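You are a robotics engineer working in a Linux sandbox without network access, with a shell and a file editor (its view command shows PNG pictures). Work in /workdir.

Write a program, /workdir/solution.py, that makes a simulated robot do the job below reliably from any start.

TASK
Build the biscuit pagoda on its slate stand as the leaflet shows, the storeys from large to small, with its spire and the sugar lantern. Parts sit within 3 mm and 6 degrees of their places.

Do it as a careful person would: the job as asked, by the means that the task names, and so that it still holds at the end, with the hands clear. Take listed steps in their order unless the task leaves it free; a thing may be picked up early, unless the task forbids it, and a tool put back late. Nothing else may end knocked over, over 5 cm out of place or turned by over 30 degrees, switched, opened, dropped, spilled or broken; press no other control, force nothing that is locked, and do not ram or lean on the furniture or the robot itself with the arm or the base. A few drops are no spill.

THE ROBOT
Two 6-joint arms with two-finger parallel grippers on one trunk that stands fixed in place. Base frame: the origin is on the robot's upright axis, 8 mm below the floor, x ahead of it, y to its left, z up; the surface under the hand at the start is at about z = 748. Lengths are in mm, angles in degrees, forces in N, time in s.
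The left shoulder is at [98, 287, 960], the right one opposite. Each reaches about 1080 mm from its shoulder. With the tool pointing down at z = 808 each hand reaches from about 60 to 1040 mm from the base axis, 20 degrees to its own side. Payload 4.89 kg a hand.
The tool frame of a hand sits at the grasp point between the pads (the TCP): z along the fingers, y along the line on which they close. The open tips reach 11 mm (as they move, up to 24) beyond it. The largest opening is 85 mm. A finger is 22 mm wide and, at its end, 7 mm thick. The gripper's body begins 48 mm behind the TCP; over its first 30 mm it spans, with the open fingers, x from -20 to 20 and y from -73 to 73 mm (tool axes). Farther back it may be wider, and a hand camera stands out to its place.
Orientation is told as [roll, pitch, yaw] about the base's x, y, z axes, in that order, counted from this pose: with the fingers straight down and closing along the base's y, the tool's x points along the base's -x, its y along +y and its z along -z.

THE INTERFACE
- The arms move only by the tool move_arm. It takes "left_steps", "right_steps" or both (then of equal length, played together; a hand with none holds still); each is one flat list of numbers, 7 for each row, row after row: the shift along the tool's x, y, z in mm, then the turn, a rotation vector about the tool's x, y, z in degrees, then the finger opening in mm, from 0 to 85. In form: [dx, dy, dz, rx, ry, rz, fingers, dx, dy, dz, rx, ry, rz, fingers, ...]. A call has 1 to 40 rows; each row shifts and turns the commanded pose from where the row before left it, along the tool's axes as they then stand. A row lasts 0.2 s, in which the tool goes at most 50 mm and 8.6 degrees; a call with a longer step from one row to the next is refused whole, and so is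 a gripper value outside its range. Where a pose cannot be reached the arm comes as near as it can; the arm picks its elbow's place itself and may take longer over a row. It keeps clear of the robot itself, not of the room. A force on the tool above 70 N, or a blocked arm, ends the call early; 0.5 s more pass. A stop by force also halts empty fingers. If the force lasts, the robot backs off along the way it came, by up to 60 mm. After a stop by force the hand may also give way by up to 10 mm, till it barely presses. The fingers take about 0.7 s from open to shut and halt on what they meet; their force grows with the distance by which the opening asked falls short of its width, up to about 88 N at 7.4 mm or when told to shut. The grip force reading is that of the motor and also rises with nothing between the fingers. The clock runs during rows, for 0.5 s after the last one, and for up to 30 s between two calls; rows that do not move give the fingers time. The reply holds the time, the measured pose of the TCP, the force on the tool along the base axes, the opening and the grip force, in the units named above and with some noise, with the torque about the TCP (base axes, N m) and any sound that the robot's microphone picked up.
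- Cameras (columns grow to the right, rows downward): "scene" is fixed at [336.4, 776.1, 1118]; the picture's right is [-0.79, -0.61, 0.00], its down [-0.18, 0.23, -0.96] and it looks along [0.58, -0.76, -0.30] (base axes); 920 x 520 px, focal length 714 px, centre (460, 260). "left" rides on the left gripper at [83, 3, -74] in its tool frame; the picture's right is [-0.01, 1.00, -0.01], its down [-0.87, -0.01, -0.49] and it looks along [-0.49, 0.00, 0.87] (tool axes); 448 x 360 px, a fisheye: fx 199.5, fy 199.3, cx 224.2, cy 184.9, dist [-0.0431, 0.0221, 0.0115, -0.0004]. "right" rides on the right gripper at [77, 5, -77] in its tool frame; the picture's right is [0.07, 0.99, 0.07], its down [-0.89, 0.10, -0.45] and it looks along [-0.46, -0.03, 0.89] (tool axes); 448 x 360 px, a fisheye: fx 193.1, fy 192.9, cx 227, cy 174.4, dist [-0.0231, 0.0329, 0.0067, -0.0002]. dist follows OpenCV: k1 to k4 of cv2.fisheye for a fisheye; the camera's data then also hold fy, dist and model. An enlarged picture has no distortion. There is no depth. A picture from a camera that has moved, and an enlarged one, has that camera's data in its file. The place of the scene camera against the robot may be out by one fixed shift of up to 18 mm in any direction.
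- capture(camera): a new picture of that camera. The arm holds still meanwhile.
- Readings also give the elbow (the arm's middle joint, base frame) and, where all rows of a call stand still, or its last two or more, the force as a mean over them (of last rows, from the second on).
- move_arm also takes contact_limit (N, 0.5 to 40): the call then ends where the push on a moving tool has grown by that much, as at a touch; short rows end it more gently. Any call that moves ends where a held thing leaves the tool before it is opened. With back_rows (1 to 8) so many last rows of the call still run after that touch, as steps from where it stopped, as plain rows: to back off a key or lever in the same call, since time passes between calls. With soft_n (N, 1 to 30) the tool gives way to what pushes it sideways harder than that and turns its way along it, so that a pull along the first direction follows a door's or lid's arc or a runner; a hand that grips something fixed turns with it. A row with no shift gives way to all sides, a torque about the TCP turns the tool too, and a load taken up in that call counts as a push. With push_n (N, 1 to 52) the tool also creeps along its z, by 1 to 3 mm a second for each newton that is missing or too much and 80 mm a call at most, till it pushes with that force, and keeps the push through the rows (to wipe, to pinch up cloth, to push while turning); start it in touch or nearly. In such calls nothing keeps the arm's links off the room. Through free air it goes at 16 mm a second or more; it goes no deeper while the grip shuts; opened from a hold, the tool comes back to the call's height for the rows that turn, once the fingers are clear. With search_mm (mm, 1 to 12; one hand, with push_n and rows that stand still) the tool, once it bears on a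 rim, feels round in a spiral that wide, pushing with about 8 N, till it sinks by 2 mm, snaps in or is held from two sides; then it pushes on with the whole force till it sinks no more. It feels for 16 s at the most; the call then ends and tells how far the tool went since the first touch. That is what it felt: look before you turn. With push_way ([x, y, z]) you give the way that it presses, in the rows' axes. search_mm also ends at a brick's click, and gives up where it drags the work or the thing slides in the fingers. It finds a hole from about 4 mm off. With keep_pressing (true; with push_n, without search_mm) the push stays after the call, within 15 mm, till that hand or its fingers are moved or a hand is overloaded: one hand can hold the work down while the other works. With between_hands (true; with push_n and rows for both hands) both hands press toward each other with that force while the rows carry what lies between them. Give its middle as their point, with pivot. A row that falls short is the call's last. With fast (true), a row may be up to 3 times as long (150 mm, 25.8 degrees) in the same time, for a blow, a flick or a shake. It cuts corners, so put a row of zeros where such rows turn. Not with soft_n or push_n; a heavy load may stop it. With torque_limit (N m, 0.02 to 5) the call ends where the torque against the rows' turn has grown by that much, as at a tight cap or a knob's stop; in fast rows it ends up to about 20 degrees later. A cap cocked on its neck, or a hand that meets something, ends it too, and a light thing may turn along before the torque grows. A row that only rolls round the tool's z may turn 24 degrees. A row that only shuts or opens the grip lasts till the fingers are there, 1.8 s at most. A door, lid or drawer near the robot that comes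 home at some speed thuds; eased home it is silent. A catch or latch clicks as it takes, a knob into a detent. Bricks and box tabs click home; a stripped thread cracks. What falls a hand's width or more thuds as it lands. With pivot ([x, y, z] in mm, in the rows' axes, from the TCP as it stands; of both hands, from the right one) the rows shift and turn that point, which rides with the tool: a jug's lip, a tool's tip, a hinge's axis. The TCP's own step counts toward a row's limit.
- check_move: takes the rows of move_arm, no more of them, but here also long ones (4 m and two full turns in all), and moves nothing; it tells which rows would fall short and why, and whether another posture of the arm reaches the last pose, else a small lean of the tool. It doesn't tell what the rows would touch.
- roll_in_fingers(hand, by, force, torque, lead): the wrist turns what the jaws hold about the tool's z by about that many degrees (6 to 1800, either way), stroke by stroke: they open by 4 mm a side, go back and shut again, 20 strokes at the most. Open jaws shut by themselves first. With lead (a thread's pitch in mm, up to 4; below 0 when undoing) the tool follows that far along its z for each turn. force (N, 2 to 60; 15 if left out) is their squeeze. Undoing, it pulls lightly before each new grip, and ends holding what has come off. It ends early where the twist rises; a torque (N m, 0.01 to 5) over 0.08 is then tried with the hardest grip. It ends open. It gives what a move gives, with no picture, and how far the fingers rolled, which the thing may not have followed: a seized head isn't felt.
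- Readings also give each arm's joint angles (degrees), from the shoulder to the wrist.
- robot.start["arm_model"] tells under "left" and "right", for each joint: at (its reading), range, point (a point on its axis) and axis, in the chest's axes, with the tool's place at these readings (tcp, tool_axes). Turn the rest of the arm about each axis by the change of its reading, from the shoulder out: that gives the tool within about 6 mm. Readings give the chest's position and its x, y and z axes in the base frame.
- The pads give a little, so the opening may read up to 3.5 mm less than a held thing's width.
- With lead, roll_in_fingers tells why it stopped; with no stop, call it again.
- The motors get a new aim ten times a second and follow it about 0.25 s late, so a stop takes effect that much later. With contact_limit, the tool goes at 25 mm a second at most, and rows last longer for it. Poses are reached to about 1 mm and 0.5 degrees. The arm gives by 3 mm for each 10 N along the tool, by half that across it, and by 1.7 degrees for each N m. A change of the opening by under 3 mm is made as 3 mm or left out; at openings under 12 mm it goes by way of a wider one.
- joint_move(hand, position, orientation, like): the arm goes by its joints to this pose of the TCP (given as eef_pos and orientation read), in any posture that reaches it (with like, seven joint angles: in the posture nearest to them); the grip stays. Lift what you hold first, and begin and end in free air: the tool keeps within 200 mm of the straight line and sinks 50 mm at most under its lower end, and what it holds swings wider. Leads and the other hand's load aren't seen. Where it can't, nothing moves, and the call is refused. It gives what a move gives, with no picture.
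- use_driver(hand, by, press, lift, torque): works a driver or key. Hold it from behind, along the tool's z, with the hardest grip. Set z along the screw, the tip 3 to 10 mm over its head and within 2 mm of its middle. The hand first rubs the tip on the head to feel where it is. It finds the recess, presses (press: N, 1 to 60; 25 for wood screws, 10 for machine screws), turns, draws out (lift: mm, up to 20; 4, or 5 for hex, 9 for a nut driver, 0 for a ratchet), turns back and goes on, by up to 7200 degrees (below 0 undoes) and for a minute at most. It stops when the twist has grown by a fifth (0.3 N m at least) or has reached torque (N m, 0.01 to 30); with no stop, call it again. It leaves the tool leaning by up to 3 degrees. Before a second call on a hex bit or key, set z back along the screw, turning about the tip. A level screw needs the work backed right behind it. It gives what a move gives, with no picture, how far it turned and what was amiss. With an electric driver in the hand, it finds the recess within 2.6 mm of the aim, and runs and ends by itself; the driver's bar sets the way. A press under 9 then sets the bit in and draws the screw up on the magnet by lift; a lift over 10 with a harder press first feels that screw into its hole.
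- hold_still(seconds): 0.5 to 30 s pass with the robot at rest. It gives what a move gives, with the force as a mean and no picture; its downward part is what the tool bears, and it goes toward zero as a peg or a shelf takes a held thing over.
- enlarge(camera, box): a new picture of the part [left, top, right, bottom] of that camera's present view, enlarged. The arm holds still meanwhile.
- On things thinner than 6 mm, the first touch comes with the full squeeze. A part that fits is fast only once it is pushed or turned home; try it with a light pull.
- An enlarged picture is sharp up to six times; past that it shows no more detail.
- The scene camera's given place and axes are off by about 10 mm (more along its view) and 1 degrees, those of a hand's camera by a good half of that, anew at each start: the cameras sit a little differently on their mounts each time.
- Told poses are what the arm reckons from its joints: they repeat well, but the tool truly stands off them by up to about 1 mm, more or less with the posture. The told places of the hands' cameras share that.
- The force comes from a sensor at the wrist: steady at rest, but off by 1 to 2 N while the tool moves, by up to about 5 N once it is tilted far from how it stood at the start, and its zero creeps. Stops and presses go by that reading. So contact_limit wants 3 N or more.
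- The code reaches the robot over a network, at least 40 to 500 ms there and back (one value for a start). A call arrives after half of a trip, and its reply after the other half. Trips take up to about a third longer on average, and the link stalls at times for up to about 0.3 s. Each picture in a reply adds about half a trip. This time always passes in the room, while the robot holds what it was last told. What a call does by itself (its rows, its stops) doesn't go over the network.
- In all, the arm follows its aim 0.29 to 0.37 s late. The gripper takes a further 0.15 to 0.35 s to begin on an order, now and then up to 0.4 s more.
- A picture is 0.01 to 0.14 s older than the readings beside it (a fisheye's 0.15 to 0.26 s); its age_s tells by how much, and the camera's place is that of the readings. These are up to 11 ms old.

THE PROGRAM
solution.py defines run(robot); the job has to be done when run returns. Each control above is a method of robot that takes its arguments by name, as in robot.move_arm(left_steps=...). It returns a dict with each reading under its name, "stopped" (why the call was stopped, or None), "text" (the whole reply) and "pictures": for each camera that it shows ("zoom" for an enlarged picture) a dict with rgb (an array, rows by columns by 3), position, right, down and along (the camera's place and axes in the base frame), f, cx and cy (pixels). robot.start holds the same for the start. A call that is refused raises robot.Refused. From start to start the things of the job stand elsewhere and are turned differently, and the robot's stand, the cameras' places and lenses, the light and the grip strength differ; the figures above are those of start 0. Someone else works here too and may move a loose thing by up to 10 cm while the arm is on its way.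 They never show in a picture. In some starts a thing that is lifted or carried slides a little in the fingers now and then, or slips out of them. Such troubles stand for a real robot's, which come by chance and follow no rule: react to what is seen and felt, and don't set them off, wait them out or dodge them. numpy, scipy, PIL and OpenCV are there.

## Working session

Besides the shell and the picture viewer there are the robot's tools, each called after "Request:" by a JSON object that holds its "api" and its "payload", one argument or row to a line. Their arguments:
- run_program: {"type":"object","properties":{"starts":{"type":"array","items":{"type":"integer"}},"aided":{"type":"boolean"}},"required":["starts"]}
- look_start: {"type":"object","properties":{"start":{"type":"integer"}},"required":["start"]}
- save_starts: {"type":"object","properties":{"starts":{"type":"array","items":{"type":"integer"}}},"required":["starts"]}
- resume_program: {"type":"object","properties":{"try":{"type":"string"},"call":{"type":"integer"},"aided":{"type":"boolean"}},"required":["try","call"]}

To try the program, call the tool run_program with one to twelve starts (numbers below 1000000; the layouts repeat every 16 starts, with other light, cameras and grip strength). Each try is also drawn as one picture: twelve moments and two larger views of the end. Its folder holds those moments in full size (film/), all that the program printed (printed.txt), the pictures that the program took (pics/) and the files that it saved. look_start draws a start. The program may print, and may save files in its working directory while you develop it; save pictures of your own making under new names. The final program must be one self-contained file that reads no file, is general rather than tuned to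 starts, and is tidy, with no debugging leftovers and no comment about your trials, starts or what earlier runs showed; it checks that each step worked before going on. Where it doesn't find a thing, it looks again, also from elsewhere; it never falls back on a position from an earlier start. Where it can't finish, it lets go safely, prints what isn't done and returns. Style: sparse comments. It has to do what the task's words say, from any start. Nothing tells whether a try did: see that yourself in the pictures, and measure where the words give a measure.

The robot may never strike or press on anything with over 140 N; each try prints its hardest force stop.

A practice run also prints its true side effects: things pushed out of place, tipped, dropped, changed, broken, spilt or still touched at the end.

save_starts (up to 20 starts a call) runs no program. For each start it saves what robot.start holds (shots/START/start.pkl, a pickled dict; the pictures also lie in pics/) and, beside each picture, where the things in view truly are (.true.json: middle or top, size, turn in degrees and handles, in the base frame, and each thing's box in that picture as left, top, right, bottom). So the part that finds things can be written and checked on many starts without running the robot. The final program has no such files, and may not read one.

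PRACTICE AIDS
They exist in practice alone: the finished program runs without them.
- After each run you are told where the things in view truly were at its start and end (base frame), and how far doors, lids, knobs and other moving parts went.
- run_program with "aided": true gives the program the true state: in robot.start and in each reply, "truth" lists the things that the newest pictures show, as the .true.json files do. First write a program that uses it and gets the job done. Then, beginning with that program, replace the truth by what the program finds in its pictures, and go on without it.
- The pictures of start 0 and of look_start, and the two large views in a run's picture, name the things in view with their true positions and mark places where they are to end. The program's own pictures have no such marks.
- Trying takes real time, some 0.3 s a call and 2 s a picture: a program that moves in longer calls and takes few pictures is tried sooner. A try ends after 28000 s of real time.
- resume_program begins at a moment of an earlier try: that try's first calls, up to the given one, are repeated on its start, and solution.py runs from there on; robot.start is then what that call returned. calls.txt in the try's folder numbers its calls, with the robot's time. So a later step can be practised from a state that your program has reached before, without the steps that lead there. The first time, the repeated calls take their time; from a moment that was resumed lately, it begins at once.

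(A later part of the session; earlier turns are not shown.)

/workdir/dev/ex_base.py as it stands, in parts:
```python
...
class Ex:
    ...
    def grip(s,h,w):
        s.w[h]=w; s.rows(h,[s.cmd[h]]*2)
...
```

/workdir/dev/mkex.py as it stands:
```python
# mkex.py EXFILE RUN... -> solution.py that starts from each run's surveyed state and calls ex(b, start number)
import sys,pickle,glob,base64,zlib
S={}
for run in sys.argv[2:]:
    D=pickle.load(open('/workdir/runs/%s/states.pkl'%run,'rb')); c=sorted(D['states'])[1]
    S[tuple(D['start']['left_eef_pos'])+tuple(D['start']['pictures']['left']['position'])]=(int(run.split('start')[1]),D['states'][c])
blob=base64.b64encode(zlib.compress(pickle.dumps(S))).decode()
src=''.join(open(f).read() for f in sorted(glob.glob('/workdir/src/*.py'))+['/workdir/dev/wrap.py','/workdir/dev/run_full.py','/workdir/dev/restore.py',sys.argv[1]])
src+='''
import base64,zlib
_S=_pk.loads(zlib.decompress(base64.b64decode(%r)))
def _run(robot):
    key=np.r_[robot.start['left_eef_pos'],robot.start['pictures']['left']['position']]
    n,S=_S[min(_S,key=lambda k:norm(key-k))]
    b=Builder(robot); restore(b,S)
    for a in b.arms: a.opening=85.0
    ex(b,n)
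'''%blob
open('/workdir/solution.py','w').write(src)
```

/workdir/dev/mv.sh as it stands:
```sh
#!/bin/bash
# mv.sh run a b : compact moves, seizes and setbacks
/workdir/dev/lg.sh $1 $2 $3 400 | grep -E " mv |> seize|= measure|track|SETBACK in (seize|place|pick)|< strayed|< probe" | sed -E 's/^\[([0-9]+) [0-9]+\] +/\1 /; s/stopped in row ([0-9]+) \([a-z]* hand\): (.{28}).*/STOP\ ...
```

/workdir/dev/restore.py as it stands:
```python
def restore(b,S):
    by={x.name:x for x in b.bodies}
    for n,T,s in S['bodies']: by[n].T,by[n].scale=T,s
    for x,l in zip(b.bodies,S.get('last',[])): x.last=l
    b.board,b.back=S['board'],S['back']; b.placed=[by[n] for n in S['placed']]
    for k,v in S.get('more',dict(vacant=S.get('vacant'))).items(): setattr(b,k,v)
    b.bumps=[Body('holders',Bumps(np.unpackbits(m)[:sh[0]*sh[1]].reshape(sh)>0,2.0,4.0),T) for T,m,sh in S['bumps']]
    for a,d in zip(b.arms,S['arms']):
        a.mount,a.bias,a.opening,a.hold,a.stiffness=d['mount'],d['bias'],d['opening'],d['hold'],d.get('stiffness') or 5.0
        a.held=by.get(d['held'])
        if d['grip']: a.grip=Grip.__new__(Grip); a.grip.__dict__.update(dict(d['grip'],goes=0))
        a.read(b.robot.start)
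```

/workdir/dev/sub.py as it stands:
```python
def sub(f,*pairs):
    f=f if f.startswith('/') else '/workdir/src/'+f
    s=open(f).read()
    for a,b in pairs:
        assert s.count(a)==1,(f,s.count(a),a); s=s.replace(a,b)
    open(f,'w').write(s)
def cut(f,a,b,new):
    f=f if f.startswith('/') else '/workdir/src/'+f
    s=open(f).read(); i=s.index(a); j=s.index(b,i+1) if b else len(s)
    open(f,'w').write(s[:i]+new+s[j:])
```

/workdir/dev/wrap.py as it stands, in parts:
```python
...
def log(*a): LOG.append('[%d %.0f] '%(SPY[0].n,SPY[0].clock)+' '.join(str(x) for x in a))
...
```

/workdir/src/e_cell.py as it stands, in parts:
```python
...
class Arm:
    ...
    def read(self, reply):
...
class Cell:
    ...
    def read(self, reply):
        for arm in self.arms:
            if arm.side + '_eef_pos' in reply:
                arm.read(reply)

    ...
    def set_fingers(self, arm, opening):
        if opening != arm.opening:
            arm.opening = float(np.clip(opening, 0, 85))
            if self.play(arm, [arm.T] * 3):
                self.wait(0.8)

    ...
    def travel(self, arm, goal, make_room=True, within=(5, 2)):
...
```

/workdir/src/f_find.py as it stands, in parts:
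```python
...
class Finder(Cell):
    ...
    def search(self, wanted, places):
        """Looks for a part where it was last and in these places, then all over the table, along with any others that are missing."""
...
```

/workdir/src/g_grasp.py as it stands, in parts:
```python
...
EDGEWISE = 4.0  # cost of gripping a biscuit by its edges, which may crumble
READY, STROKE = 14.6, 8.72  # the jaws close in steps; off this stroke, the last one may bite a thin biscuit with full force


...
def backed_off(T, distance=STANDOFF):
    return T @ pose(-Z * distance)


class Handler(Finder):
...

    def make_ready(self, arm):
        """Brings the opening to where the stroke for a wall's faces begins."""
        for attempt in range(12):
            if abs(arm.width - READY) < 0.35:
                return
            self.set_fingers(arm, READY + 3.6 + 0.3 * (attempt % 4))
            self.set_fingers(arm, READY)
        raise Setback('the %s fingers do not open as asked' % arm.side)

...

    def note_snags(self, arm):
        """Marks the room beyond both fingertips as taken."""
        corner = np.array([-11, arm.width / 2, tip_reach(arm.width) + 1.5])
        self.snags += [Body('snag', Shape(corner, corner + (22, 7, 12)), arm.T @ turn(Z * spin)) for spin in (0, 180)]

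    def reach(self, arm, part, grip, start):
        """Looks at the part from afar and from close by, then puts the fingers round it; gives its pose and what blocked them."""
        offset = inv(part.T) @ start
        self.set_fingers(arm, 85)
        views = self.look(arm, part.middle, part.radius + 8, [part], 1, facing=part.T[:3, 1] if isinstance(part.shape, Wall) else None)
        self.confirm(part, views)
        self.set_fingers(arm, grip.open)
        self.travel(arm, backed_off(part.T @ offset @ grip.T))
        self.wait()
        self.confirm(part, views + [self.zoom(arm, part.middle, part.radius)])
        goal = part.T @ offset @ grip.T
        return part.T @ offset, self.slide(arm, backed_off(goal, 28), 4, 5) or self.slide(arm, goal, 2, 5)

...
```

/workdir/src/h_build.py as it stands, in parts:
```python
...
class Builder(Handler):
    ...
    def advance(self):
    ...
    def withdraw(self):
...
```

```bash
cd /workdir && python - <<'E'
import pickle,numpy as np,collections,re
for n in (59,25,22,46):
    run='033_start%d'%n; prev=None; by=collections.defaultdict(list); tr=collections.Counter()
    for l in open('runs/%s/log.txt'%run):
        m=re.search(r' mv (\w) (\d+) .* w ([\d.]+) ([\d.-]+) ([\d.-]+)',l)
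        if not m: continue
        c,w,F=map(float,m.group(3,4,5))
        if c<8 and prev[0]>8: by[prev[1],c].append((F,w))
        if c==14.6 and 18<prev[0]<20: tr[prev[1],w]+=1
        prev=(c,w)
    print(run,dict(sorted(tr.items())))
    for k in sorted(by): print('  ',k,' '.join('%.0f%s'%(F,'(%.1f)'%w if w<6.1 else '') for F,w in sorted(by[k])))
E
```

```text
033_start59 {}
   (14.4, 5.5) 6 6 6 6 6 6 6 6 6 6 6 6 6 7 7 7 7 7 7 7 7 7 7 7 7 7 7 7 7 7 7 7 7 7 7 7 7 7 7 7 8 8 8 8
   (14.4, 5.7) 5 6 6 6 6 6 6 6 6 6 6 6 6 6 6 7 7 7 7 7 7 7 7 7 7 7 7 7 7 7 7 7 7 7 7 7 7 7 7 7 7 7 7 7 7 7 7 8 8
   (14.4, 5.8) 6 6 6 6 6 6 6 6 6 6 6 6 6 6 6 7 7 7 7 7 7 7 7 7 7 7 7 7 7 7 7 7 7 7 7 8 8 8 38(4.4)
   (14.8, 5.9) 5 5 5 6 6 6 6 6 6 6 6 6 6 6 6 6 6 6 6 6 6 6 6 6 6 6 6 7 7
   (14.8, 6.1) 5 5 5 5 6 6 6 6 6 6 6 6 6 6 6 6 6 6 6 6 6 6 6 6 6 6 6 6 6 6 6 7
   (14.8, 6.2) 4 4 5 5 5 5 6 6 6 6 6 6 6 6 6 6 6 6 6 6 6 6 6 6 6 6 6 6 6 6 6 7 7
033_start25 {(17.6, 14.8): 2, (18.0, 14.8): 1, (18.0, 15.2): 3, (19.2, 15.2): 9}
   (14.4, 5.5) 3 3 3 3 4 4 4 4
   (14.4, 5.7) 2 3 3 3 3 3 3 3 4 4 4 4 4 4 4
   (14.4, 5.8) 0 0 0 0 0 0 0 0 0 3 3 3 4 18
   (14.8, 5.9) 2 2 2
   (14.8, 6.1) 2
   (14.8, 6.2) 1 2 2 2
033_start22 {(17.9, 14.1): 3, (17.9, 14.7): 1, (17.9, 15.2): 9, (18.9, 14.7): 1, (18.9, 15.2): 1, (19.2, 14.1): 4, (19.2, 14.4): 1, (19.2, 15.2): 4}
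   (14.4, 5.5) 11 11 11 12 13 13 13 13 13 14 14 14 14 15
   (14.4, 5.7) 0 7 9 11 12 12 12 13 13 13 13 13 13 13 13 14 14 14 14 14 14 14 15 74
   (14.4, 5.8) 0 0 0 0 12 12 12 13 13 13 14 14
   (14.7, 5.8) 0 7
   (14.7, 6.0) 0 1 8 8
   (14.7, 6.1) 0 0 2 8
033_start46 {(17.9, 14.0): 15, (17.9, 14.4): 7, (17.9, 14.8): 5, (17.9, 15.2): 16, (18.3, 14.0): 1, (18.3, 14.4): 4, (18.7, 14.8): 1, (18.7, 15.2): 2, (19.1, 14.0): 5, (19.1, 14.4): 3, (19.1, 14.8): 2, (19.1, 15.2): 11}
   (14.4, 5.5) 8 9 9 10 10 10 10 10 11 12 12 12 12 13 13 13 13 14 14 14 15 15 75(4.3) 75(5.1) 76(4.3) 76(4.7) 76(4.3) 76(4.3)
   (14.4, 5.7) 0 0 0 1 1 2 8 9 10 11 12 12 12 12 12 12 13
   (14.4, 5.8) 0 0 0 0 0 0 0 0 0 1 1 1 1 1 1 2 2 7 8 8 9 9 10 10 10 11 13
   (14.8, 5.9) 2 5 7 8 8 9
   (14.8, 6.1) 2 4 7 8 10
   (14.8, 6.2) 0 3 3 3 4 7 7
```

```bash
cd /workdir && cat > /tmp/e.py <<'E'
exec(open('/workdir/dev/sub.py').read())
sub('g_grasp.py',("READY, STROKE = 14.6, 8.72  # the jaws close in steps; off this stroke, the last one may bite a thin biscuit with full force\n",
"THIN = 8.0  # on things this thin the jaws may bite with full force, unless they close by a whole number of their steps\nJAW_STEP, READY = 1.26, 14.85\n"),
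('''        self.set_fingers(arm, grip.open)
        self.travel(arm, backed_off(part.T @ offset''','''        self.make_ready(arm, grip)
        self.travel(arm, backed_off(part.T @ offset'''))
cut('g_grasp.py','    def make_ready(','    def note_snags(','''    def make_ready(self, arm, grip):
        """Opens the fingers for a grip; for a wall's faces, to where whole steps end in a light pinch."""
        for _ in range(10):
            self.set_fingers(arm, 85)
            self.set_fingers(arm, READY if grip.width < THIN else grip.open)
            if grip.width > THIN or abs(arm.width - READY) < 0.2:
                return

    def close_on(self, arm, grip, shape):
        """Closes the fingers with the force that suits the shape; they land off the opening asked, so it may take a few goes."""
        thin = grip.width < THIN
        aim = READY - 7.5 * JAW_STEP if thin else grip.width - max(0.3 + 1.2 * shape.pinch / arm.stiffness, shape.squeeze)
        force = min(0.75 * shape.pinch, 0.6 + 0.45 * arm.stiffness if thin else np.inf)
        for attempt in range(8):
            self.set_fingers(arm, aim + thin * ((arm.width - aim) % JAW_STEP))
            if not -3.5 < arm.width - grip.width < 2.5:
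                break
            bitten = thin and arm.pinch > 3.5 * arm.stiffness
            if arm.pinch > force * (1 - 0.06 * attempt) and not bitten:
                return True
            if not bitten:
                aim = min(aim, arm.width - 0.8) if thin else aim - 0.6 * (force - arm.pinch) / arm.stiffness
            self.set_fingers(arm, min(grip.open, grip.width + 8) - 0.37 * (attempt % 3))
        return False

''')
E
python /tmp/e.py; cat > dev/ex9.py <<'E'
def ex(b,n):
    sf=b.set_fingers; done=set()
    def f(arm,o):
        if o<8 and len(b.placed) not in done and len(b.placed)<2: done.add(len(b.placed)); o=0
        sf(arm,o)
    b.set_fingers=f
    for _ in range(12):
        if len(b.placed)==3: break
        try: b.advance()
        except Setback as e: print(e)
    b.withdraw()
E
python dev/mkex.py dev/ex9.py 031_start59 024_start46
```

```text
(no output)
```

Request:
{"api": "run_program", "payload": {
  "starts": [59,46],
  "aided": true
}}

```text
start 59: the program ran to its end; ended at 2162 s after 805 calls; force stops 0; side effects: pagoda walla broken; picture: runs/034_start59/film.png
truly, at the start (base frame, mm): slate pagoda stand middle [794.0, 67.0, 770.0], turned -171.0 degrees; large wall biscuit middle [781.0, 382.0, 793.0], turned 6.0 degrees; large chocolate roof middle [930.0, -164.0, 771.0], turned -177.0 degrees; large wall biscuit middle [930.0, 209.0, 793.0], turned 6.0 degrees; middle wall biscuit middle [919.0, 302.0, 793.0], turned 6.0 degrees; small wall biscuit middle [909.0, 396.0, 793.0], turned 6.0 degrees; middle chocolate roof middle [916.0, -324.0, 771.0], turned -87.0 degrees; small wall biscuit middle [792.0, 288.0, 793.0], turned 6.0 degrees; small chocolate roof middle [784.0, -171.0, 771.0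], turned 154.0 degrees; middle wall biscuit middle [802.0, 195.0, 793.0], turned 6.0 degrees; gilded chocolate spire middle [773.0, -400.0, 797.0], turned 71.0 degrees; sugar lantern middle [653.0, -222.0, 760.0], turned 91.0 degrees; biscuit holder middle [856.0, 295.0, 765.0], turned -174.0 degrees; ornament holder middle [773.0, -333.0, 766.0], turned -92.0 degrees
truly, at the end (base frame, mm): slate pagoda stand middle [794.0, 67.0, 770.0], turned -171.0 degrees; large wall biscuit middle [781.0, 382.0, 793.0], turned 6.0 degrees; large chocolate roof middle [930.0, -164.0, 771.0], turned -177.0 degrees; large wall biscuit middle [929.0, 209.0, 793.0], turned 6.0 degrees; middle wall biscuit middle [919.0, 302.0, 793.0], turned 6.0 degrees; small wall biscuit middle [909.0, 396.0, 793.0], turned 6.0 degrees; middle chocolate roof middle [916.0, -324.0, 771.0], turned -87.0 degrees; small wall biscuit middle [792.0, 288.0, 793.0], turned 6.0 degrees; small chocolate roof middle [784.0, -171.0, 771.0], turned 154.0 degrees; middle wall biscuit middle [802.0, 195.0, 793.0], turned 6.0 degrees; gilded chocolate spire middle [773.0, -400.0, 797.0], turned 71.0 degrees; sugar lantern middle [653.0, -222.0, 760.0], turned 91.0 degrees; ornament holder middle [773.0, -333.0, 766.0], turned -92.0 degrees; biscuit holder middle [856.0, 295.0, 765.0], turned -174.0 degrees
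the fingers did not get hold of the large wall, slot up
the large wall, slot up is no longer where it was
the large wall, slot up is no longer where it was
the large wall, slot up is no longer where it was
the large wall, slot up is no longer where it was
the large wall, slot up is no longer where it was
the large wall, slot up is no longer where it was
calls 805 clock 2161.8 cpu 821

start 46: the program ran to its end; ended at 549 s after 302 calls; force stops 0; side effects: pagoda walla broken; picture: runs/034_start46/film.png
truly, at the start (base frame, mm): slate pagoda stand middle [732.0, 31.0, 769.0], turned -151.0 degrees; large wall biscuit middle [752.0, 282.0, 790.0], turned 76.0 degrees; large chocolate roof middle [936.0, -159.0, 769.0], turned 178.0 degrees; large wall biscuit middle [956.0, 358.0, 790.0], turned 76.0 degrees; middle wall biscuit middle [869.0, 380.0, 790.0], turned 77.0 degrees; small wall biscuit middle [782.0, 401.0, 790.0], turned 76.0 degrees; middle chocolate roof middle [935.0, -293.0, 769.0], turned 86.0 degrees; small wall biscuit middle [840.0, 260.0, 790.0], turned 76.0 degrees; small chocolate roof middle [761.0, -153.0, 769.0], turned -66.0 degrees; middle wall biscuit middle [927.0, 239.0, 790.0], turned 76.0 degrees; gilded chocolate spire middle [634.0, -211.0, 753.0], turned 94.0 degrees; sugar lantern middle [654.0, -260.0, 760.0], turned -91.0 degrees; biscuit holder middle [854.0, 320.0, 764.0], turned -104.0 degrees; ornament holder middle [778.0, -299.0, 765.0], turned -89.0 degrees
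truly, at the end (base frame, mm): slate pagoda stand middle [732.0, 31.0, 769.0], turned -151.0 degrees; large wall biscuit middle [752.0, 42.0, 800.0], turned -61.0 degrees; large chocolate roof middle [936.0, -160.0, 769.0], turned 180.0 degrees; large wall biscuit middle [752.0, 44.0, 800.0], turned 29.0 degrees; middle wall biscuit middle [869.0, 380.0, 790.0], turned 77.0 degrees; small wall biscuit middle [782.0, 401.0, 790.0], turned 76.0 degrees; middle chocolate roof middle [935.0, -293.0, 769.0], turned 86.0 degrees; small wall biscuit middle [840.0, 260.0, 790.0], turned 76.0 degrees; small chocolate roof middle [761.0, -153.0, 769.0], turned -66.0 degrees; middle wall biscuit middle [927.0, 239.0, 790.0], turned 76.0 degrees; gilded chocolate spire middle [634.0, -211.0, 753.0], turned 94.0 degrees; sugar lantern middle [654.0, -260.0, 760.0], turned -91.0 degrees; ornament holder middle [778.0, -299.0, 765.0], turned -89.0 degrees; biscuit holder middle [854.0, 320.0, 764.0], turned -104.0 degrees
the fingers did not get hold of the large wall, slot up
the large roof or its seat does not look as it should
the large roof or its seat does not look as it should
the large roof or its seat does not look as it should
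the large roof or its seat does not look as it should
calls 302 clock 548.4 cpu 16
```

```bash
cd /workdir && for r in 034_start59 034_start46; do grep " mv " runs/$r/log.txt | sed -E 's/.* w ([0-9.]+) ([0-9.-]+) ([0-9.-]+).*/\1>\2\/\3/' | awk -F'>' '$1!=p{printf "%s ",$0; n++} {p=$1} n>62{exit}'; echo; done
```

```text
85.0>85.1/0.0 14.8>14.8/0.1 0.0>4.1/44.8 14.9>14.8/0.1 6.0>5.9/0.2 14.5>14.8/0.1 6.0>5.9/0.1 14.1>14.1/0.1 5.3>5.9/0.1 14.9>14.8/0.0 6.0>5.9/0.0 14.5>14.8/0.2 6.0>5.9/0.0 14.1>14.1/0.0 5.3>5.9/0.1 14.9>14.8/0.2 6.0>5.9/0.0 14.5>14.8/0.1 14.9>14.8/0.1 85.0>84.7/0.0 14.8>15.2/0.1 85.0>85.1/0.1 14.8>15.2/0.1 85.0>85.1/0.0 14.8>14.8/0.0 85.0>85.1/0.0 14.8>14.4/0.0 85.0>85.1/0.1 14.8>14.8/0.0 85.0>85.1/0.1 14.8>15.2/0.0 85.0>84.7/0.1 14.8>14.4/0.1 85.0>85.1/0.1 14.8>14.8/0.1 85.0>85.1/0.1 14.8>15.2/0.0 85.0>84.7/0.0 14.8>14.8/0.1 85.0>85.1/0.1 14.8>14.8/0.1 85.0>85.1/0.1 14.8>15.2/0.0 85.0>85.1/0.1 14.8>15.2/0.2 85.0>85.1/0.1 14.8>15.2/0.0 85.0>84.7/0.0 14.8>15.2/0.0 85.0>84.7/0.0 14.8>14.8/0.0 
85.0>85.0/0.1 14.8>14.4/0.0 85.0>85.0/0.1 14.8>14.4/0.1 85.0>85.0/0.1 14.8>14.8/0.1 0.0>3.9/85.4 14.6>14.8/0.0 6.0>5.5/0.0 14.3>14.8/0.8 4.7>5.5/0.1 13.9>13.7/0.0 4.9>5.1/0.0 14.6>14.4/0.0 4.3>3.5/85.5 14.3>14.0/0.1 5.2>5.9/0.2 13.9>14.0/0.0 5.2>5.5/0.1 14.6>14.4/0.2 4.3>5.1/0.0 14.3>14.0/0.1 14.6>14.0/0.0 85.0>85.0/0.0 14.8>14.4/0.2 85.0>84.6/0.1 14.8>14.8/0.1 6.0>5.9/0.0 14.6>14.8/0.1 6.0>5.9/0.1 14.3>14.0/0.0 5.2>5.9/0.1 13.9>13.7/0.1 6.1>5.5/0.0 14.6>14.8/0.1 4.7>5.5/0.0 14.3>14.4/0.1 5.6>4.7/0.0 13.9>14.0/0.1 3.9>3.5/84.9 14.6>14.8/0.1 4.7>3.5/14.6 85.0>85.0/0.0 4.7>3.5/14.1 85.0>85.0/0.1 4.7>3.5/14.4 14.6>14.8/0.1 85.0>85.0/0.1 14.8>15.2/0.1 85.0>84.6/0.0 14.8>15.2/0.2 85.0>84.6/0.1 14.8>15.2/0.1 85.0>85.0/0.1 14.8>14.4/0.0 85.0>85.0/0.1 14.8>14.8/0.0 0.0>4.3/86.5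 14.6>14.8/0.1 6.0>5.9/0.1 14.3>14.0/0.0 5.2>3.9/11.9 85.0>85.0/0.1 
```

```bash
cd /workdir && cat > /tmp/e.py <<'E'
exec(open('/workdir/dev/sub.py').read())
cut('g_grasp.py','    def close_on(','    def note_snags(','''    def close_on(self, arm, grip, shape):
        """Closes the fingers with the force that suits the shape; they land off the opening asked, so it may take a few goes."""
        thin = grip.width < THIN
        aim = grip.width - max(0.3 + 1.2 * shape.pinch / arm.stiffness, shape.squeeze)
        least, most = (min(2.8, 0.6 + 0.45 * arm.stiffness), 3.5 * arm.stiffness) if thin else (0.75 * shape.pinch, np.inf)
        for attempt in range(8):
            self.set_fingers(arm, NARROWEST + (arm.width - NARROWEST) % JAW_STEP if thin else aim)
            if not -3.5 < arm.width - grip.width < 2.5:
                break
            if least * (1 - 0.06 * attempt) < arm.pinch < most:
                return True
            aim -= 0.6 * (least - arm.pinch) / arm.stiffness
            self.set_fingers(arm, min(grip.open, grip.width + 8) - 0.37 * (attempt % 3))
        return False

''')
sub('g_grasp.py',("JAW_STEP, READY = 1.26, 14.85","JAW_STEP, READY, NARROWEST = 1.26, 14.85, 5.4"))
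E
python /tmp/e.py; dev/mv.sh 031_start75 740 775 140 | grep -v track | head -30;  python dev/summ.py 031_start75 | tr '|' '\n' | grep sr
```

```text
741 mv l 17 [574.8,394.0,1081.4] [0.1,-48.0,-55.3] F [0.6,2.0,-0.6] w 14.9 14.5 0.0 
742 mv r 21 [729.9,23.0,1037.8] [0.2,-51.1,32.9] F [-1.6,0.3,-1.9] w 61.2 62.1 0.0 
745 mv r 13 [733.3,122.8,1038.7] [-0.3,-50.7,-26.7] F [0.1,1.8,-3.0] w 61.2 62.1 0.1 
748 = measure small wall,slot up True [744,747,748] q 0.97 0.84 rel [-0.21 0.04 0.22] [-0.48 -0.03 0.11] hold [-163.24 16.07 396.47] [-135.2
748 > seize left small wall,slot down Grip([-18. 0. 23.07] [180. 0. 180.] w6.9 c0.60) [791.94 288.31 792.65] [0.25 -0.05 6.27]
749 mv l 3 [574.9,393.6,1081.3] [0.2,-48.0,-55.3] F [0.8,2.3,-0.7] w 85.0 85.3 0.0 
750 mv r 17 [569.6,-243.1,1082.5] [-0.6,-48.2,55.3] F [-0.8,-1.0,-1.2] w 61.2 62.1 0.1 
751 mv l 10 [763.6,332.9,924.1] [0.0,-30.0,-55.0] F [0.6,1.8,0.0] w 85.0 85.3 0.1 
754 mv l 3 [763.4,333.0,924.3] [0.1,-30.1,-55.0] F [0.4,2.0,0.2] w 14.9 14.8 0.1 
755 mv l 13 [772.7,286.0,864.8] [-0.3,-0.3,6.3] F [0.6,0.6,0.3] w 14.9 14.8 0.2 
758 mv l 6 5 [773.8,286.3,844.2] [0.1,0.2,6.3] F [0.8,0.6,0.5] w 14.9 14.8 0.2 
759 mv l 15 5 [774.2,286.5,815.9] [0.1,-0.2,6.3] F [0.3,0.7,0.7] w 14.9 14.8 0.1 
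760 mv l 3 [774.2,286.5,815.9] [0.1,-0.2,6.3] F [0.3,0.7,0.7] w 14.9 14.8 0.2 
761 mv l 3 [774.2,286.5,815.9] [0.1,-0.2,6.3] F [0.4,0.7,0.7] w 14.9 14.8 0.1 
762 mv l 3 [773.3,286.1,816.2] [0.1,-0.2,6.3] F [0.6,0.8,0.7] w 5.9 6.7 6.6 
763 mv l 7 15 [773.7,286.3,835.6] [0.1,-0.2,6.3] F [0.7,0.9,-0.2] w 5.9 6.7 7.4 
766 mv l 29 [815.3,89.8,1027.5] [0.4,-0.2,-80.8] F [0.5,0.9,0.3] w 5.9 6.7 7.1 
768 mv r 11 [668.8,30.6,1095.4] [-0.1,-50.6,18.2] F [-0.2,1.6,-2.2] w 61.2 62.1 0.1 
771 = measure small wall,slot down True [770,771] q 0.92 0.91 0.89 rel [-0.87 0.33 67.16] [1.2 -0.3 0.31] hold [-18.56 0.34 23.27] [-179.13 
772 mv l 4 4 [815.8,89.4,1015.9] [-1.0,0.1,-81.2] F [0.9,0.7,0.1] w 5.9 6.7 6.6 
775 mv r 13 [786.5,-42.9,1047.0] [-0.3,-61.2,77.6] F [-2.0,-2.5,-0.1] w 61.2 62.1 0.1 
 L:sr@832 F0,0,0,0,0 m0 p0(0.0)   
 L:sr@855 F m0 p0(0.0)   
 R:sr@929 F8 m3 p1(-0.2) T 0.5/0.3 
```

```bash
cd /workdir && wc -l src/*.py && ls
```

```text
    96 src/a_geom.py
   339 src/b_shapes.py
   338 src/c_vision.py
   122 src/d_kin.py
   297 src/e_cell.py
   269 src/f_find.py
   327 src/g_grasp.py
   375 src/h_build.py
  2163 total
dev
pics
runs
shots
solution.py
src
start0
```

```bash
cd /workdir && cat src/g_grasp.py
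```

```text
# ---------------------------------------------------------------- taking parts

STANDOFF = 50.0
SPARE = 7.0
EDGEWISE = 4.0  # cost of gripping a biscuit by its edges, which may crumble
THIN = 8.0  # on things this thin the jaws may bite with full force, unless they close by a whole number of their steps
JAW_STEP, READY, NARROWEST = 1.26, 14.85, 5.4


class Grip:
    """A way to hold a part: the tool's pose in the part's frame, with the contact at (side, depth) on the pads."""

    def __init__(self, contact, R, width, cost, side=0.0, depth=11.0, play=6.0):
        self.T = pose(np.array(contact) - R @ (side, 0, tip_reach(width) - depth), R)
        self.width, self.open, self.cost = width, min(width + 2 * play, 85.0), cost
        self.goes = 0

    def fits(self, body):
        for opening in (self.width, self.open):
            balls = hand_balls(opening)
            clear = body.at(inv(self.T)).distance(balls[:, :3]) - balls[:, 3]
            if (clear < np.where(balls[:, 3] > 6, 2.5, -0.6)).any():
                return False
        return True

    def clear_of(self, other):
        mine, its = (np.vstack([hand_balls(opening) for opening in (g.width, g.open)]) for g in (self, other))
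        return float((cdist(apply(self.T, mine[:, :3]), apply(other.T, its[:, :3])) - mine[:, 3:] - its[:, 3]).min())


def tilted(degrees):
    return rot(Y * degrees) @ DOWN


def shallow_grip(frame, tilt, low, high, width, cost, play=6.0):
    """Grips the band between two heights in a frame, with the pads' lowest corner on its lower edge."""
    pad = lattice((-11, 0, -36), (11, 0, 0), 1).reshape(-1, 3) @ tilted(tilt).T
    rise = low - pad[:, 2].min()
    across = pad[pad[:, 2] + rise < high, 0].mean()
    return Grip(apply(frame, (-across, 0, rise)), frame[:3, :3] @ tilted(tilt), width, cost, depth=0, play=play)


def wall_grips(wall):
    s, length = wall.scale, 2 * wall.shape.half * wall.scale
    for tilt, x, z in itertools.product(range(-180, 180, 15), (0, -18, 18, -24, 24, -30, 30), (10, -10)):
        if abs(x) < length / 2 - 6:
            yield Grip((x, 0, z), tilted(tilt), 7 * s, abs(tilt) / 100 + abs(x) / 30 + (z < 0) / 3, play=4.0)
    endwise, flat = turn(90 * Z), [turn(90 * X), turn(-90 * X)]
    if length < 79:
        for tilt, z in itertools.product(range(-180, 180, 10), (10, -10)):
            yield Grip(Z * z, endwise[:3, :3] @ tilted(tilt), length, EDGEWISE + abs(tilt) / 100 + (z < 0) / 3)
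        for tilt, face in itertools.product(range(-60, 61, 15), flat):
            yield shallow_grip(face @ endwise, tilt, -2.2, 3.3, length, EDGEWISE + 1)
    end = max(31, wall.shape.half - 2) * s
    for x, width in ((0, 52 * s), (-end, 42 * s), (end, 42 * s)):
        for tilt, face in itertools.product(range(-45, 46, 15), flat):
            yield shallow_grip(shifted(face, X * x), tilt, -2.2, 3.3, width, EDGEWISE + 1 + abs(tilt) / 60)


def roof_grips(roof):
    low, high, width = np.array([17.3, Roof.height, 2 * Roof.block]) * roof.scale
    for tilt in range(-60, 61, 6):
        yield shallow_grip(np.eye(4), tilt, low, high, width, abs(tilt) / 50)


def ornament_grips(ornament, stations):
    for (z, radius), tilt, margin, side, play in itertools.product(stations, range(-105, 106, 15), (9, 7, 5), (0, -1, 1), (5, 2.5)):
        cost = abs(tilt) / 250 + (9 - margin) / 6 + abs(side) / 5 + (5 - play) / 4
        yield Grip(Z * z * ornament.scale, tilted(tilt), 2 * radius * ornament.scale, cost, side * (11 - margin), margin, play)


def cages(ornament):
    """Ways to straddle a lying ornament loosely, if need be askew or only by its top."""
    z, radius = np.array(ornament.shape.stations[0]) * ornament.scale
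    for lean, flip, skew, depth in itertools.product((0, -25, 25, -45, 45), (1, -1), (0, -20, 20, -40, 40), (2, 3.5 - radius)):
        cost = abs(lean) / 90 + abs(skew) / 40 + (depth < 0)
        yield Grip(Z * z, rot(X * skew) @ tilted(90 * flip + lean), 2 * radius + 8 + 0.7 * abs(skew), cost, depth=depth, play=0)


def grips(body):
    if isinstance(body.shape, Ornament):
        return ornament_grips(body, body.shape.stations[:1])
    return wall_grips(body) if isinstance(body.shape, Wall) else roof_grips(body)


def twins(body, T):
    """The poses in which the body looks the same as in T."""
    if isinstance(body.shape, Ornament) and T[2, 2] < 0.995:
        T = pose(T[:3, 3], axes(T[:3, 2], cross(Z, T[:3, 2])))
    return [T @ turn(Z * spin) for spin in range(0, 360, body.shape.period)]


def backed_off(T, distance=STANDOFF):
    return T @ pose(-Z * distance)


class Handler(Finder):
    """Plans grasps, picks parts up and puts them down."""

    def __init__(self, robot):
        super().__init__(robot)
        self.tried = []

    def strain(self, arm, body, grip, rise, floor, need):
        """How awkward it is to hold the body where it is and up to some height above; infinite if impossible."""
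        T = body.T @ grip.T
        coming = [backed_off(T, d) for d in (0, 12, 28, STANDOFF)]
        going = [shifted(T, Z * rise * share) for share in (0, 0.4, 1)]
        spare = min(arm.kin.spare(P) for P in (T, coming[-1], going[-1]))
        roll = abs(arm.kin.roll(T))
        if spare < SPARE or roll > arm.kin.roll_limit - 3:
            return np.inf
        room = np.r_[self.room(arm, coming, grip.open, body, floor=floor), self.room(arm, going, grip.width, body, floor=floor)]
        if room.min() < need:
            return np.inf
        return (ramp(room.min(), 4, -4) * 2.4 + ramp(room[3], 25, 0) * 0.3 + ramp(spare, 45, 5) * 0.7 + ramp(roll, 155, 168) * 2
                + roll / 900 + angle(T[:3, 2], -Z) / 300 + ramp(abs(T[1, 3] - arm.kin.base[1]), 480, 800))

    def best_target(self, arm, part, grip, targets, rise, need=0.6):
        floor = min(apply(targets[0], part.shape.skin * part.scale)[:, 2].min(), self.board + 14)
        targets = [T for T in targets if (T @ grip.T)[2, 2] < 0.3 and arm.kin.spare(T @ grip.T) > SPARE]
        if targets:
            clear = self.clearance(carry(np.array(targets) @ grip.T, hand_balls(grip.open, arm.case)), part, floor)
            targets = list(itertools.compress(targets, clear >= need))
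        return min(((self.strain(arm, part.at(T), grip, rise, floor, need), T) for T in targets[::1 + len(targets) // 14]),
                   key=lambda o: o[0], default=(np.inf, None))

    def best_start(self, arm, part, grip, need=0.6):
        """The part's pose in the grasp; a wall that is hard to reach may be leant a little in its holder."""
        best = self.best_target(arm, part, grip, twins(part, part.T), 20, need)
        foot = pose(Z * part.shape.low[2] * part.scale)
        for lean in (3, 6):
            if isinstance(part.shape, Wall) and part.T[2, 2] > 0.99 and best[0] > lean / 3:
                leant = twins(part, part.T @ foot @ turn(X * lean) @ inv(foot)) + twins(part, part.T @ foot @ turn(-X * lean) @ inv(foot))
                strain, T = self.best_target(arm, part, grip, leant, 20, need)
                best = min(best, (strain + lean / 3, T), key=lambda o: o[0])
        return best

    def habit(self, arm, part, grip):
        """Cost of taking a part yet again in much the same way."""
        times = sum(a is arm and p is part and gap(T, grip.T)[1] < 20 for a, p, T in self.tried)
        return 1.2 * max(0, times - 1)

    def choose(self, part, options, targets, rise, need=0.6):
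        """The best arm, grip, pose of the part in the grasp and target for a transfer, or None."""
        best, plan = np.inf, None
        for grip in sorted(options, key=lambda g: g.cost):
            if grip.cost > best - 0.5:
                break
            for arm in self.arms if grip.fits(part) else []:
                take, start = self.best_start(arm, part, grip, need)
                take += self.habit(arm, part, grip)
                if grip.cost + take < best:
                    put, target = self.best_target(arm, part, grip, targets, rise)
                    if grip.cost + take + put < best:
                        best, plan = grip.cost + take + put, (arm, grip, start, target)
        return plan

    def meeting(self, giver, first, second):
        """A pose in free air at which both arms can hold a part with these grips, or None."""
        taker, a, b = self.other(giver), first.T[:3, 2], second.T[:3, 2]
        if not 55 < angle(a, b) < 150 or first.clear_of(second) < 5:
            return None
        for (x, height), dip, swing in itertools.product(((700, 220), (680, 380), (560, 220)), (45, 20, 70), (0, -20, 20)):
            R = rot(Z * swing) @ axes(rot(Y * dip) @ X, taker.kin.base - giver.kin.base) @ axes(a + b, a - b).T
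            P = pose((x, 0, self.board + height), R)
            hands = (giver, P @ first.T), (taker, P @ second.T)
            if all(min(arm.kin.spare(Q, 0.85) for Q in (T, backed_off(T))) > 20 and abs(arm.kin.roll(T)) < 150
                   and self.room(arm, [T, backed_off(T)], 60).min() > 40 for arm, T in hands):
                mine, its = (arm.kin.balls(T) for arm, T in hands)
                if (cdist(mine[:, :3], its[:, :3]) - mine[:, 3:] - its[:, 3]).min() > 40:
                    return P
        return None

    def choose_handover(self, part, options, targets, rise):
        """The giving arm, its grip, the part's pose in it, the other arm's grip and where they meet, or None."""
        options = [g for g in options if g.fits(part)]
        plans = []
        for giver in self.arms:
            takes = [(g, *self.best_start(giver, part, g)) for g in options]
            puts = [(g, self.best_target(self.other(giver), part, g, targets, rise)[0]) for g in options]
            plans += [(first.cost + take + second.cost + put, giver, first, start, second)
                      for first, take, start in takes for second, put in puts if np.isfinite(take + put)]
        for _, giver, first, start, second in sorted(plans, key=lambda p: p[0]):
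            P = self.meeting(giver, first, second)
            if P is not None:
                return giver, first, start, second, P
        return None

    def confirm(self, part, views):
        """Refits a part; it counts as lost unless the newest picture bears it out."""
        holders = [arm for arm in self.arms if arm.held is part]
        for doubt in ((2, 2, 2, 1.5, 1.5, 1.5), (5, 5, 3, 6, 6, 6)):
            trial = part.at(part.T)
            track(views, trial, doubt, self.known())
            if agreement(views[-1:], trial, self.known()) > 0.5:
                part.T = trial.T
                for arm in holders:
                    arm.hold = inv(arm.T) @ part.T
                return
        if not holders:
            part.lose()
        raise Setback('the %s is no longer where it was' % part.name)

    def check_hold(self, arm):
        """A grip may read no force and still hold, so the picture has the last word."""
        if arm.pinch > 0.7:
            return
        self.wait()
        part, seen = arm.held, arm.held.at(arm.held.T)
        quality = track([self.zoom(arm, part.middle, part.radius)], seen, (1, 1, 1, 2, 2, 2), self.known())
        if quality < 0.55 or gap(seen.T, part.T)[0] > 3:
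            arm.held = None
            part.T = shifted(part.T, -Z * self.fall(part))
            part.lose()
            self.let_go(arm)
            raise Setback('the %s is not in the fingers' % part.name)

    def make_ready(self, arm, grip):
        """Opens the fingers for a grip; for a wall's faces, to where whole steps end in a light pinch."""
        for _ in range(10):
            self.set_fingers(arm, 85)
            self.set_fingers(arm, READY if grip.width < THIN else grip.open)
            if grip.width > THIN or abs(arm.width - READY) < 0.2:
                return

    def close_on(self, arm, grip, shape):
        """Closes the fingers with the force that suits the shape; they land off the opening asked, so it may take a few goes."""
        thin = grip.width < THIN
        aim = grip.width - max(0.3 + 1.2 * shape.pinch / arm.stiffness, shape.squeeze)
        least, most = (min(2.8, 0.6 + 0.45 * arm.stiffness), 3.5 * arm.stiffness) if thin else (0.75 * shape.pinch, np.inf)
        for attempt in range(8):
            self.set_fingers(arm, NARROWEST + (arm.width - NARROWEST) % JAW_STEP if thin else aim)
            if not -3.5 < arm.width - grip.width < 2.5:
                break
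            if least * (1 - 0.06 * attempt) < arm.pinch < most:
                return True
            aim -= 0.6 * (least - arm.pinch) / arm.stiffness
            self.set_fingers(arm, min(grip.open, grip.width + 8) - 0.37 * (attempt % 3))
        return False

    def note_snags(self, arm):
        """Marks the room beyond both fingertips as taken."""
        corner = np.array([-11, arm.width / 2, tip_reach(arm.width) + 1.5])
        self.snags += [Body('snag', Shape(corner, corner + (22, 7, 12)), arm.T @ turn(Z * spin)) for spin in (0, 180)]

    def reach(self, arm, part, grip, start):
        """Looks at the part from afar and from close by, then puts the fingers round it; gives its pose and what blocked them."""
        offset = inv(part.T) @ start
        self.set_fingers(arm, 85)
        views = self.look(arm, part.middle, part.radius + 8, [part], 1, facing=part.T[:3, 1] if isinstance(part.shape, Wall) else None)
        self.confirm(part, views)
        self.make_ready(arm, grip)
        self.travel(arm, backed_off(part.T @ offset @ grip.T))
        self.wait()
        self.confirm(part, views + [self.zoom(arm, part.middle, part.radius)])
        goal = part.T @ offset @ grip.T
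        return part.T @ offset, self.slide(arm, backed_off(goal, 28), 4, 5) or self.slide(arm, goal, 2, 5)

    def seize(self, arm, part, grip, start):
        start, blocked = self.reach(arm, part, grip, start)
        goal = start @ grip.T
        if blocked:
            self.note_snags(arm)
        else:
            self.settle(arm, goal)
        if blocked or not self.close_on(arm, grip, part.shape):
            self.set_fingers(arm, grip.open)
            self.slide(arm, backed_off(goal), 6)
            raise Setback('the fingers did not get hold of the %s' % part.name)
        arm.held, arm.hold, arm.grip = part, inv(arm.T) @ start, grip
        self.snags = []

    def pick(self, part, arm, grip, start):
        self.tried.append((arm, part, grip.T))
        self.seize(arm, part, grip, start)
        stuck = self.slide(arm, shifted(arm.T, 20 * Z), 3, 15)
        self.check_hold(arm)
        if stuck:
            self.let_go(arm)
            raise Setback('the %s does not come free' % part.name)

    def herd(self, part):
        """Turns a lying ornament between the open fingers and rolls it away from what it lies against."""
        options = []
        for grip, arm in itertools.product(filter(lambda g: g.fits(part), cages(part)), self.arms):
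            level = sorted(twins(part, part.T), key=lambda T: abs((T @ grip.T)[2, 1]))[:10]
            options.append((*self.best_target(arm, part, grip, level, 0, -1), arm, grip))
        strain, start, arm, grip = min(options, key=lambda o: o[0] + o[3].cost)
        if np.isinf(strain):
            return
        width = 2 * part.shape.high[0] * part.scale
        if not self.reach(arm, part, grip, start)[1]:
            self.slide(arm, shifted(arm.T, -width * Z), 1.5, limit=4)
        self.set_fingers(arm, width + 8)
        here = part.world(Z * part.shape.stations[0][0])
        ways = [way for way in np.outer((30, -30), heading(bearing(arm.T[:3, 1]))) if arm.kin.spare(shifted(arm.T, way)) > 3]
        for way in sorted(ways, key=lambda way: -min(b.distance(here + way) for b in self.known(part) + self.bumps)):
            if not self.slide(arm, shifted(arm.T, way), 1.5, limit=4):
                break
        self.wait(1.0)
        self.slide(arm, backed_off(shifted(arm.T, 20 * Z), 25), 3, limit=6)

    def hand_over(self, giver, grip, meeting):
        taker = self.other(giver)
        self.park(taker)
        self.travel(giver, meeting @ inv(giver.hold))
        self.seize(taker, giver.held, grip, giver.held.T)
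        self.let_go(giver)
        self.check_hold(taker)
        self.park(giver)

    def let_go(self, arm):
        arm.held = None
        self.set_fingers(arm, arm.grip.open)
        ways = [backed_off(arm.T, distance) for distance in np.linspace(STANDOFF, 0, 6)]
        self.slide(arm, max(ways, key=lambda T: min(arm.kin.spare(T), 4)), 5, limit=6)

    def put_down(self, arm, target):
        goal = target @ inv(arm.hold)
        self.travel(arm, shifted(goal, 25 * Z))
        if not self.slide(arm, shifted(goal, 4 * Z), 3, limit=4):
            self.slide(arm, shifted(goal, -0.5 * Z), 0.8, limit=4)
        self.check_hold(arm)
        self.let_go(arm)
```

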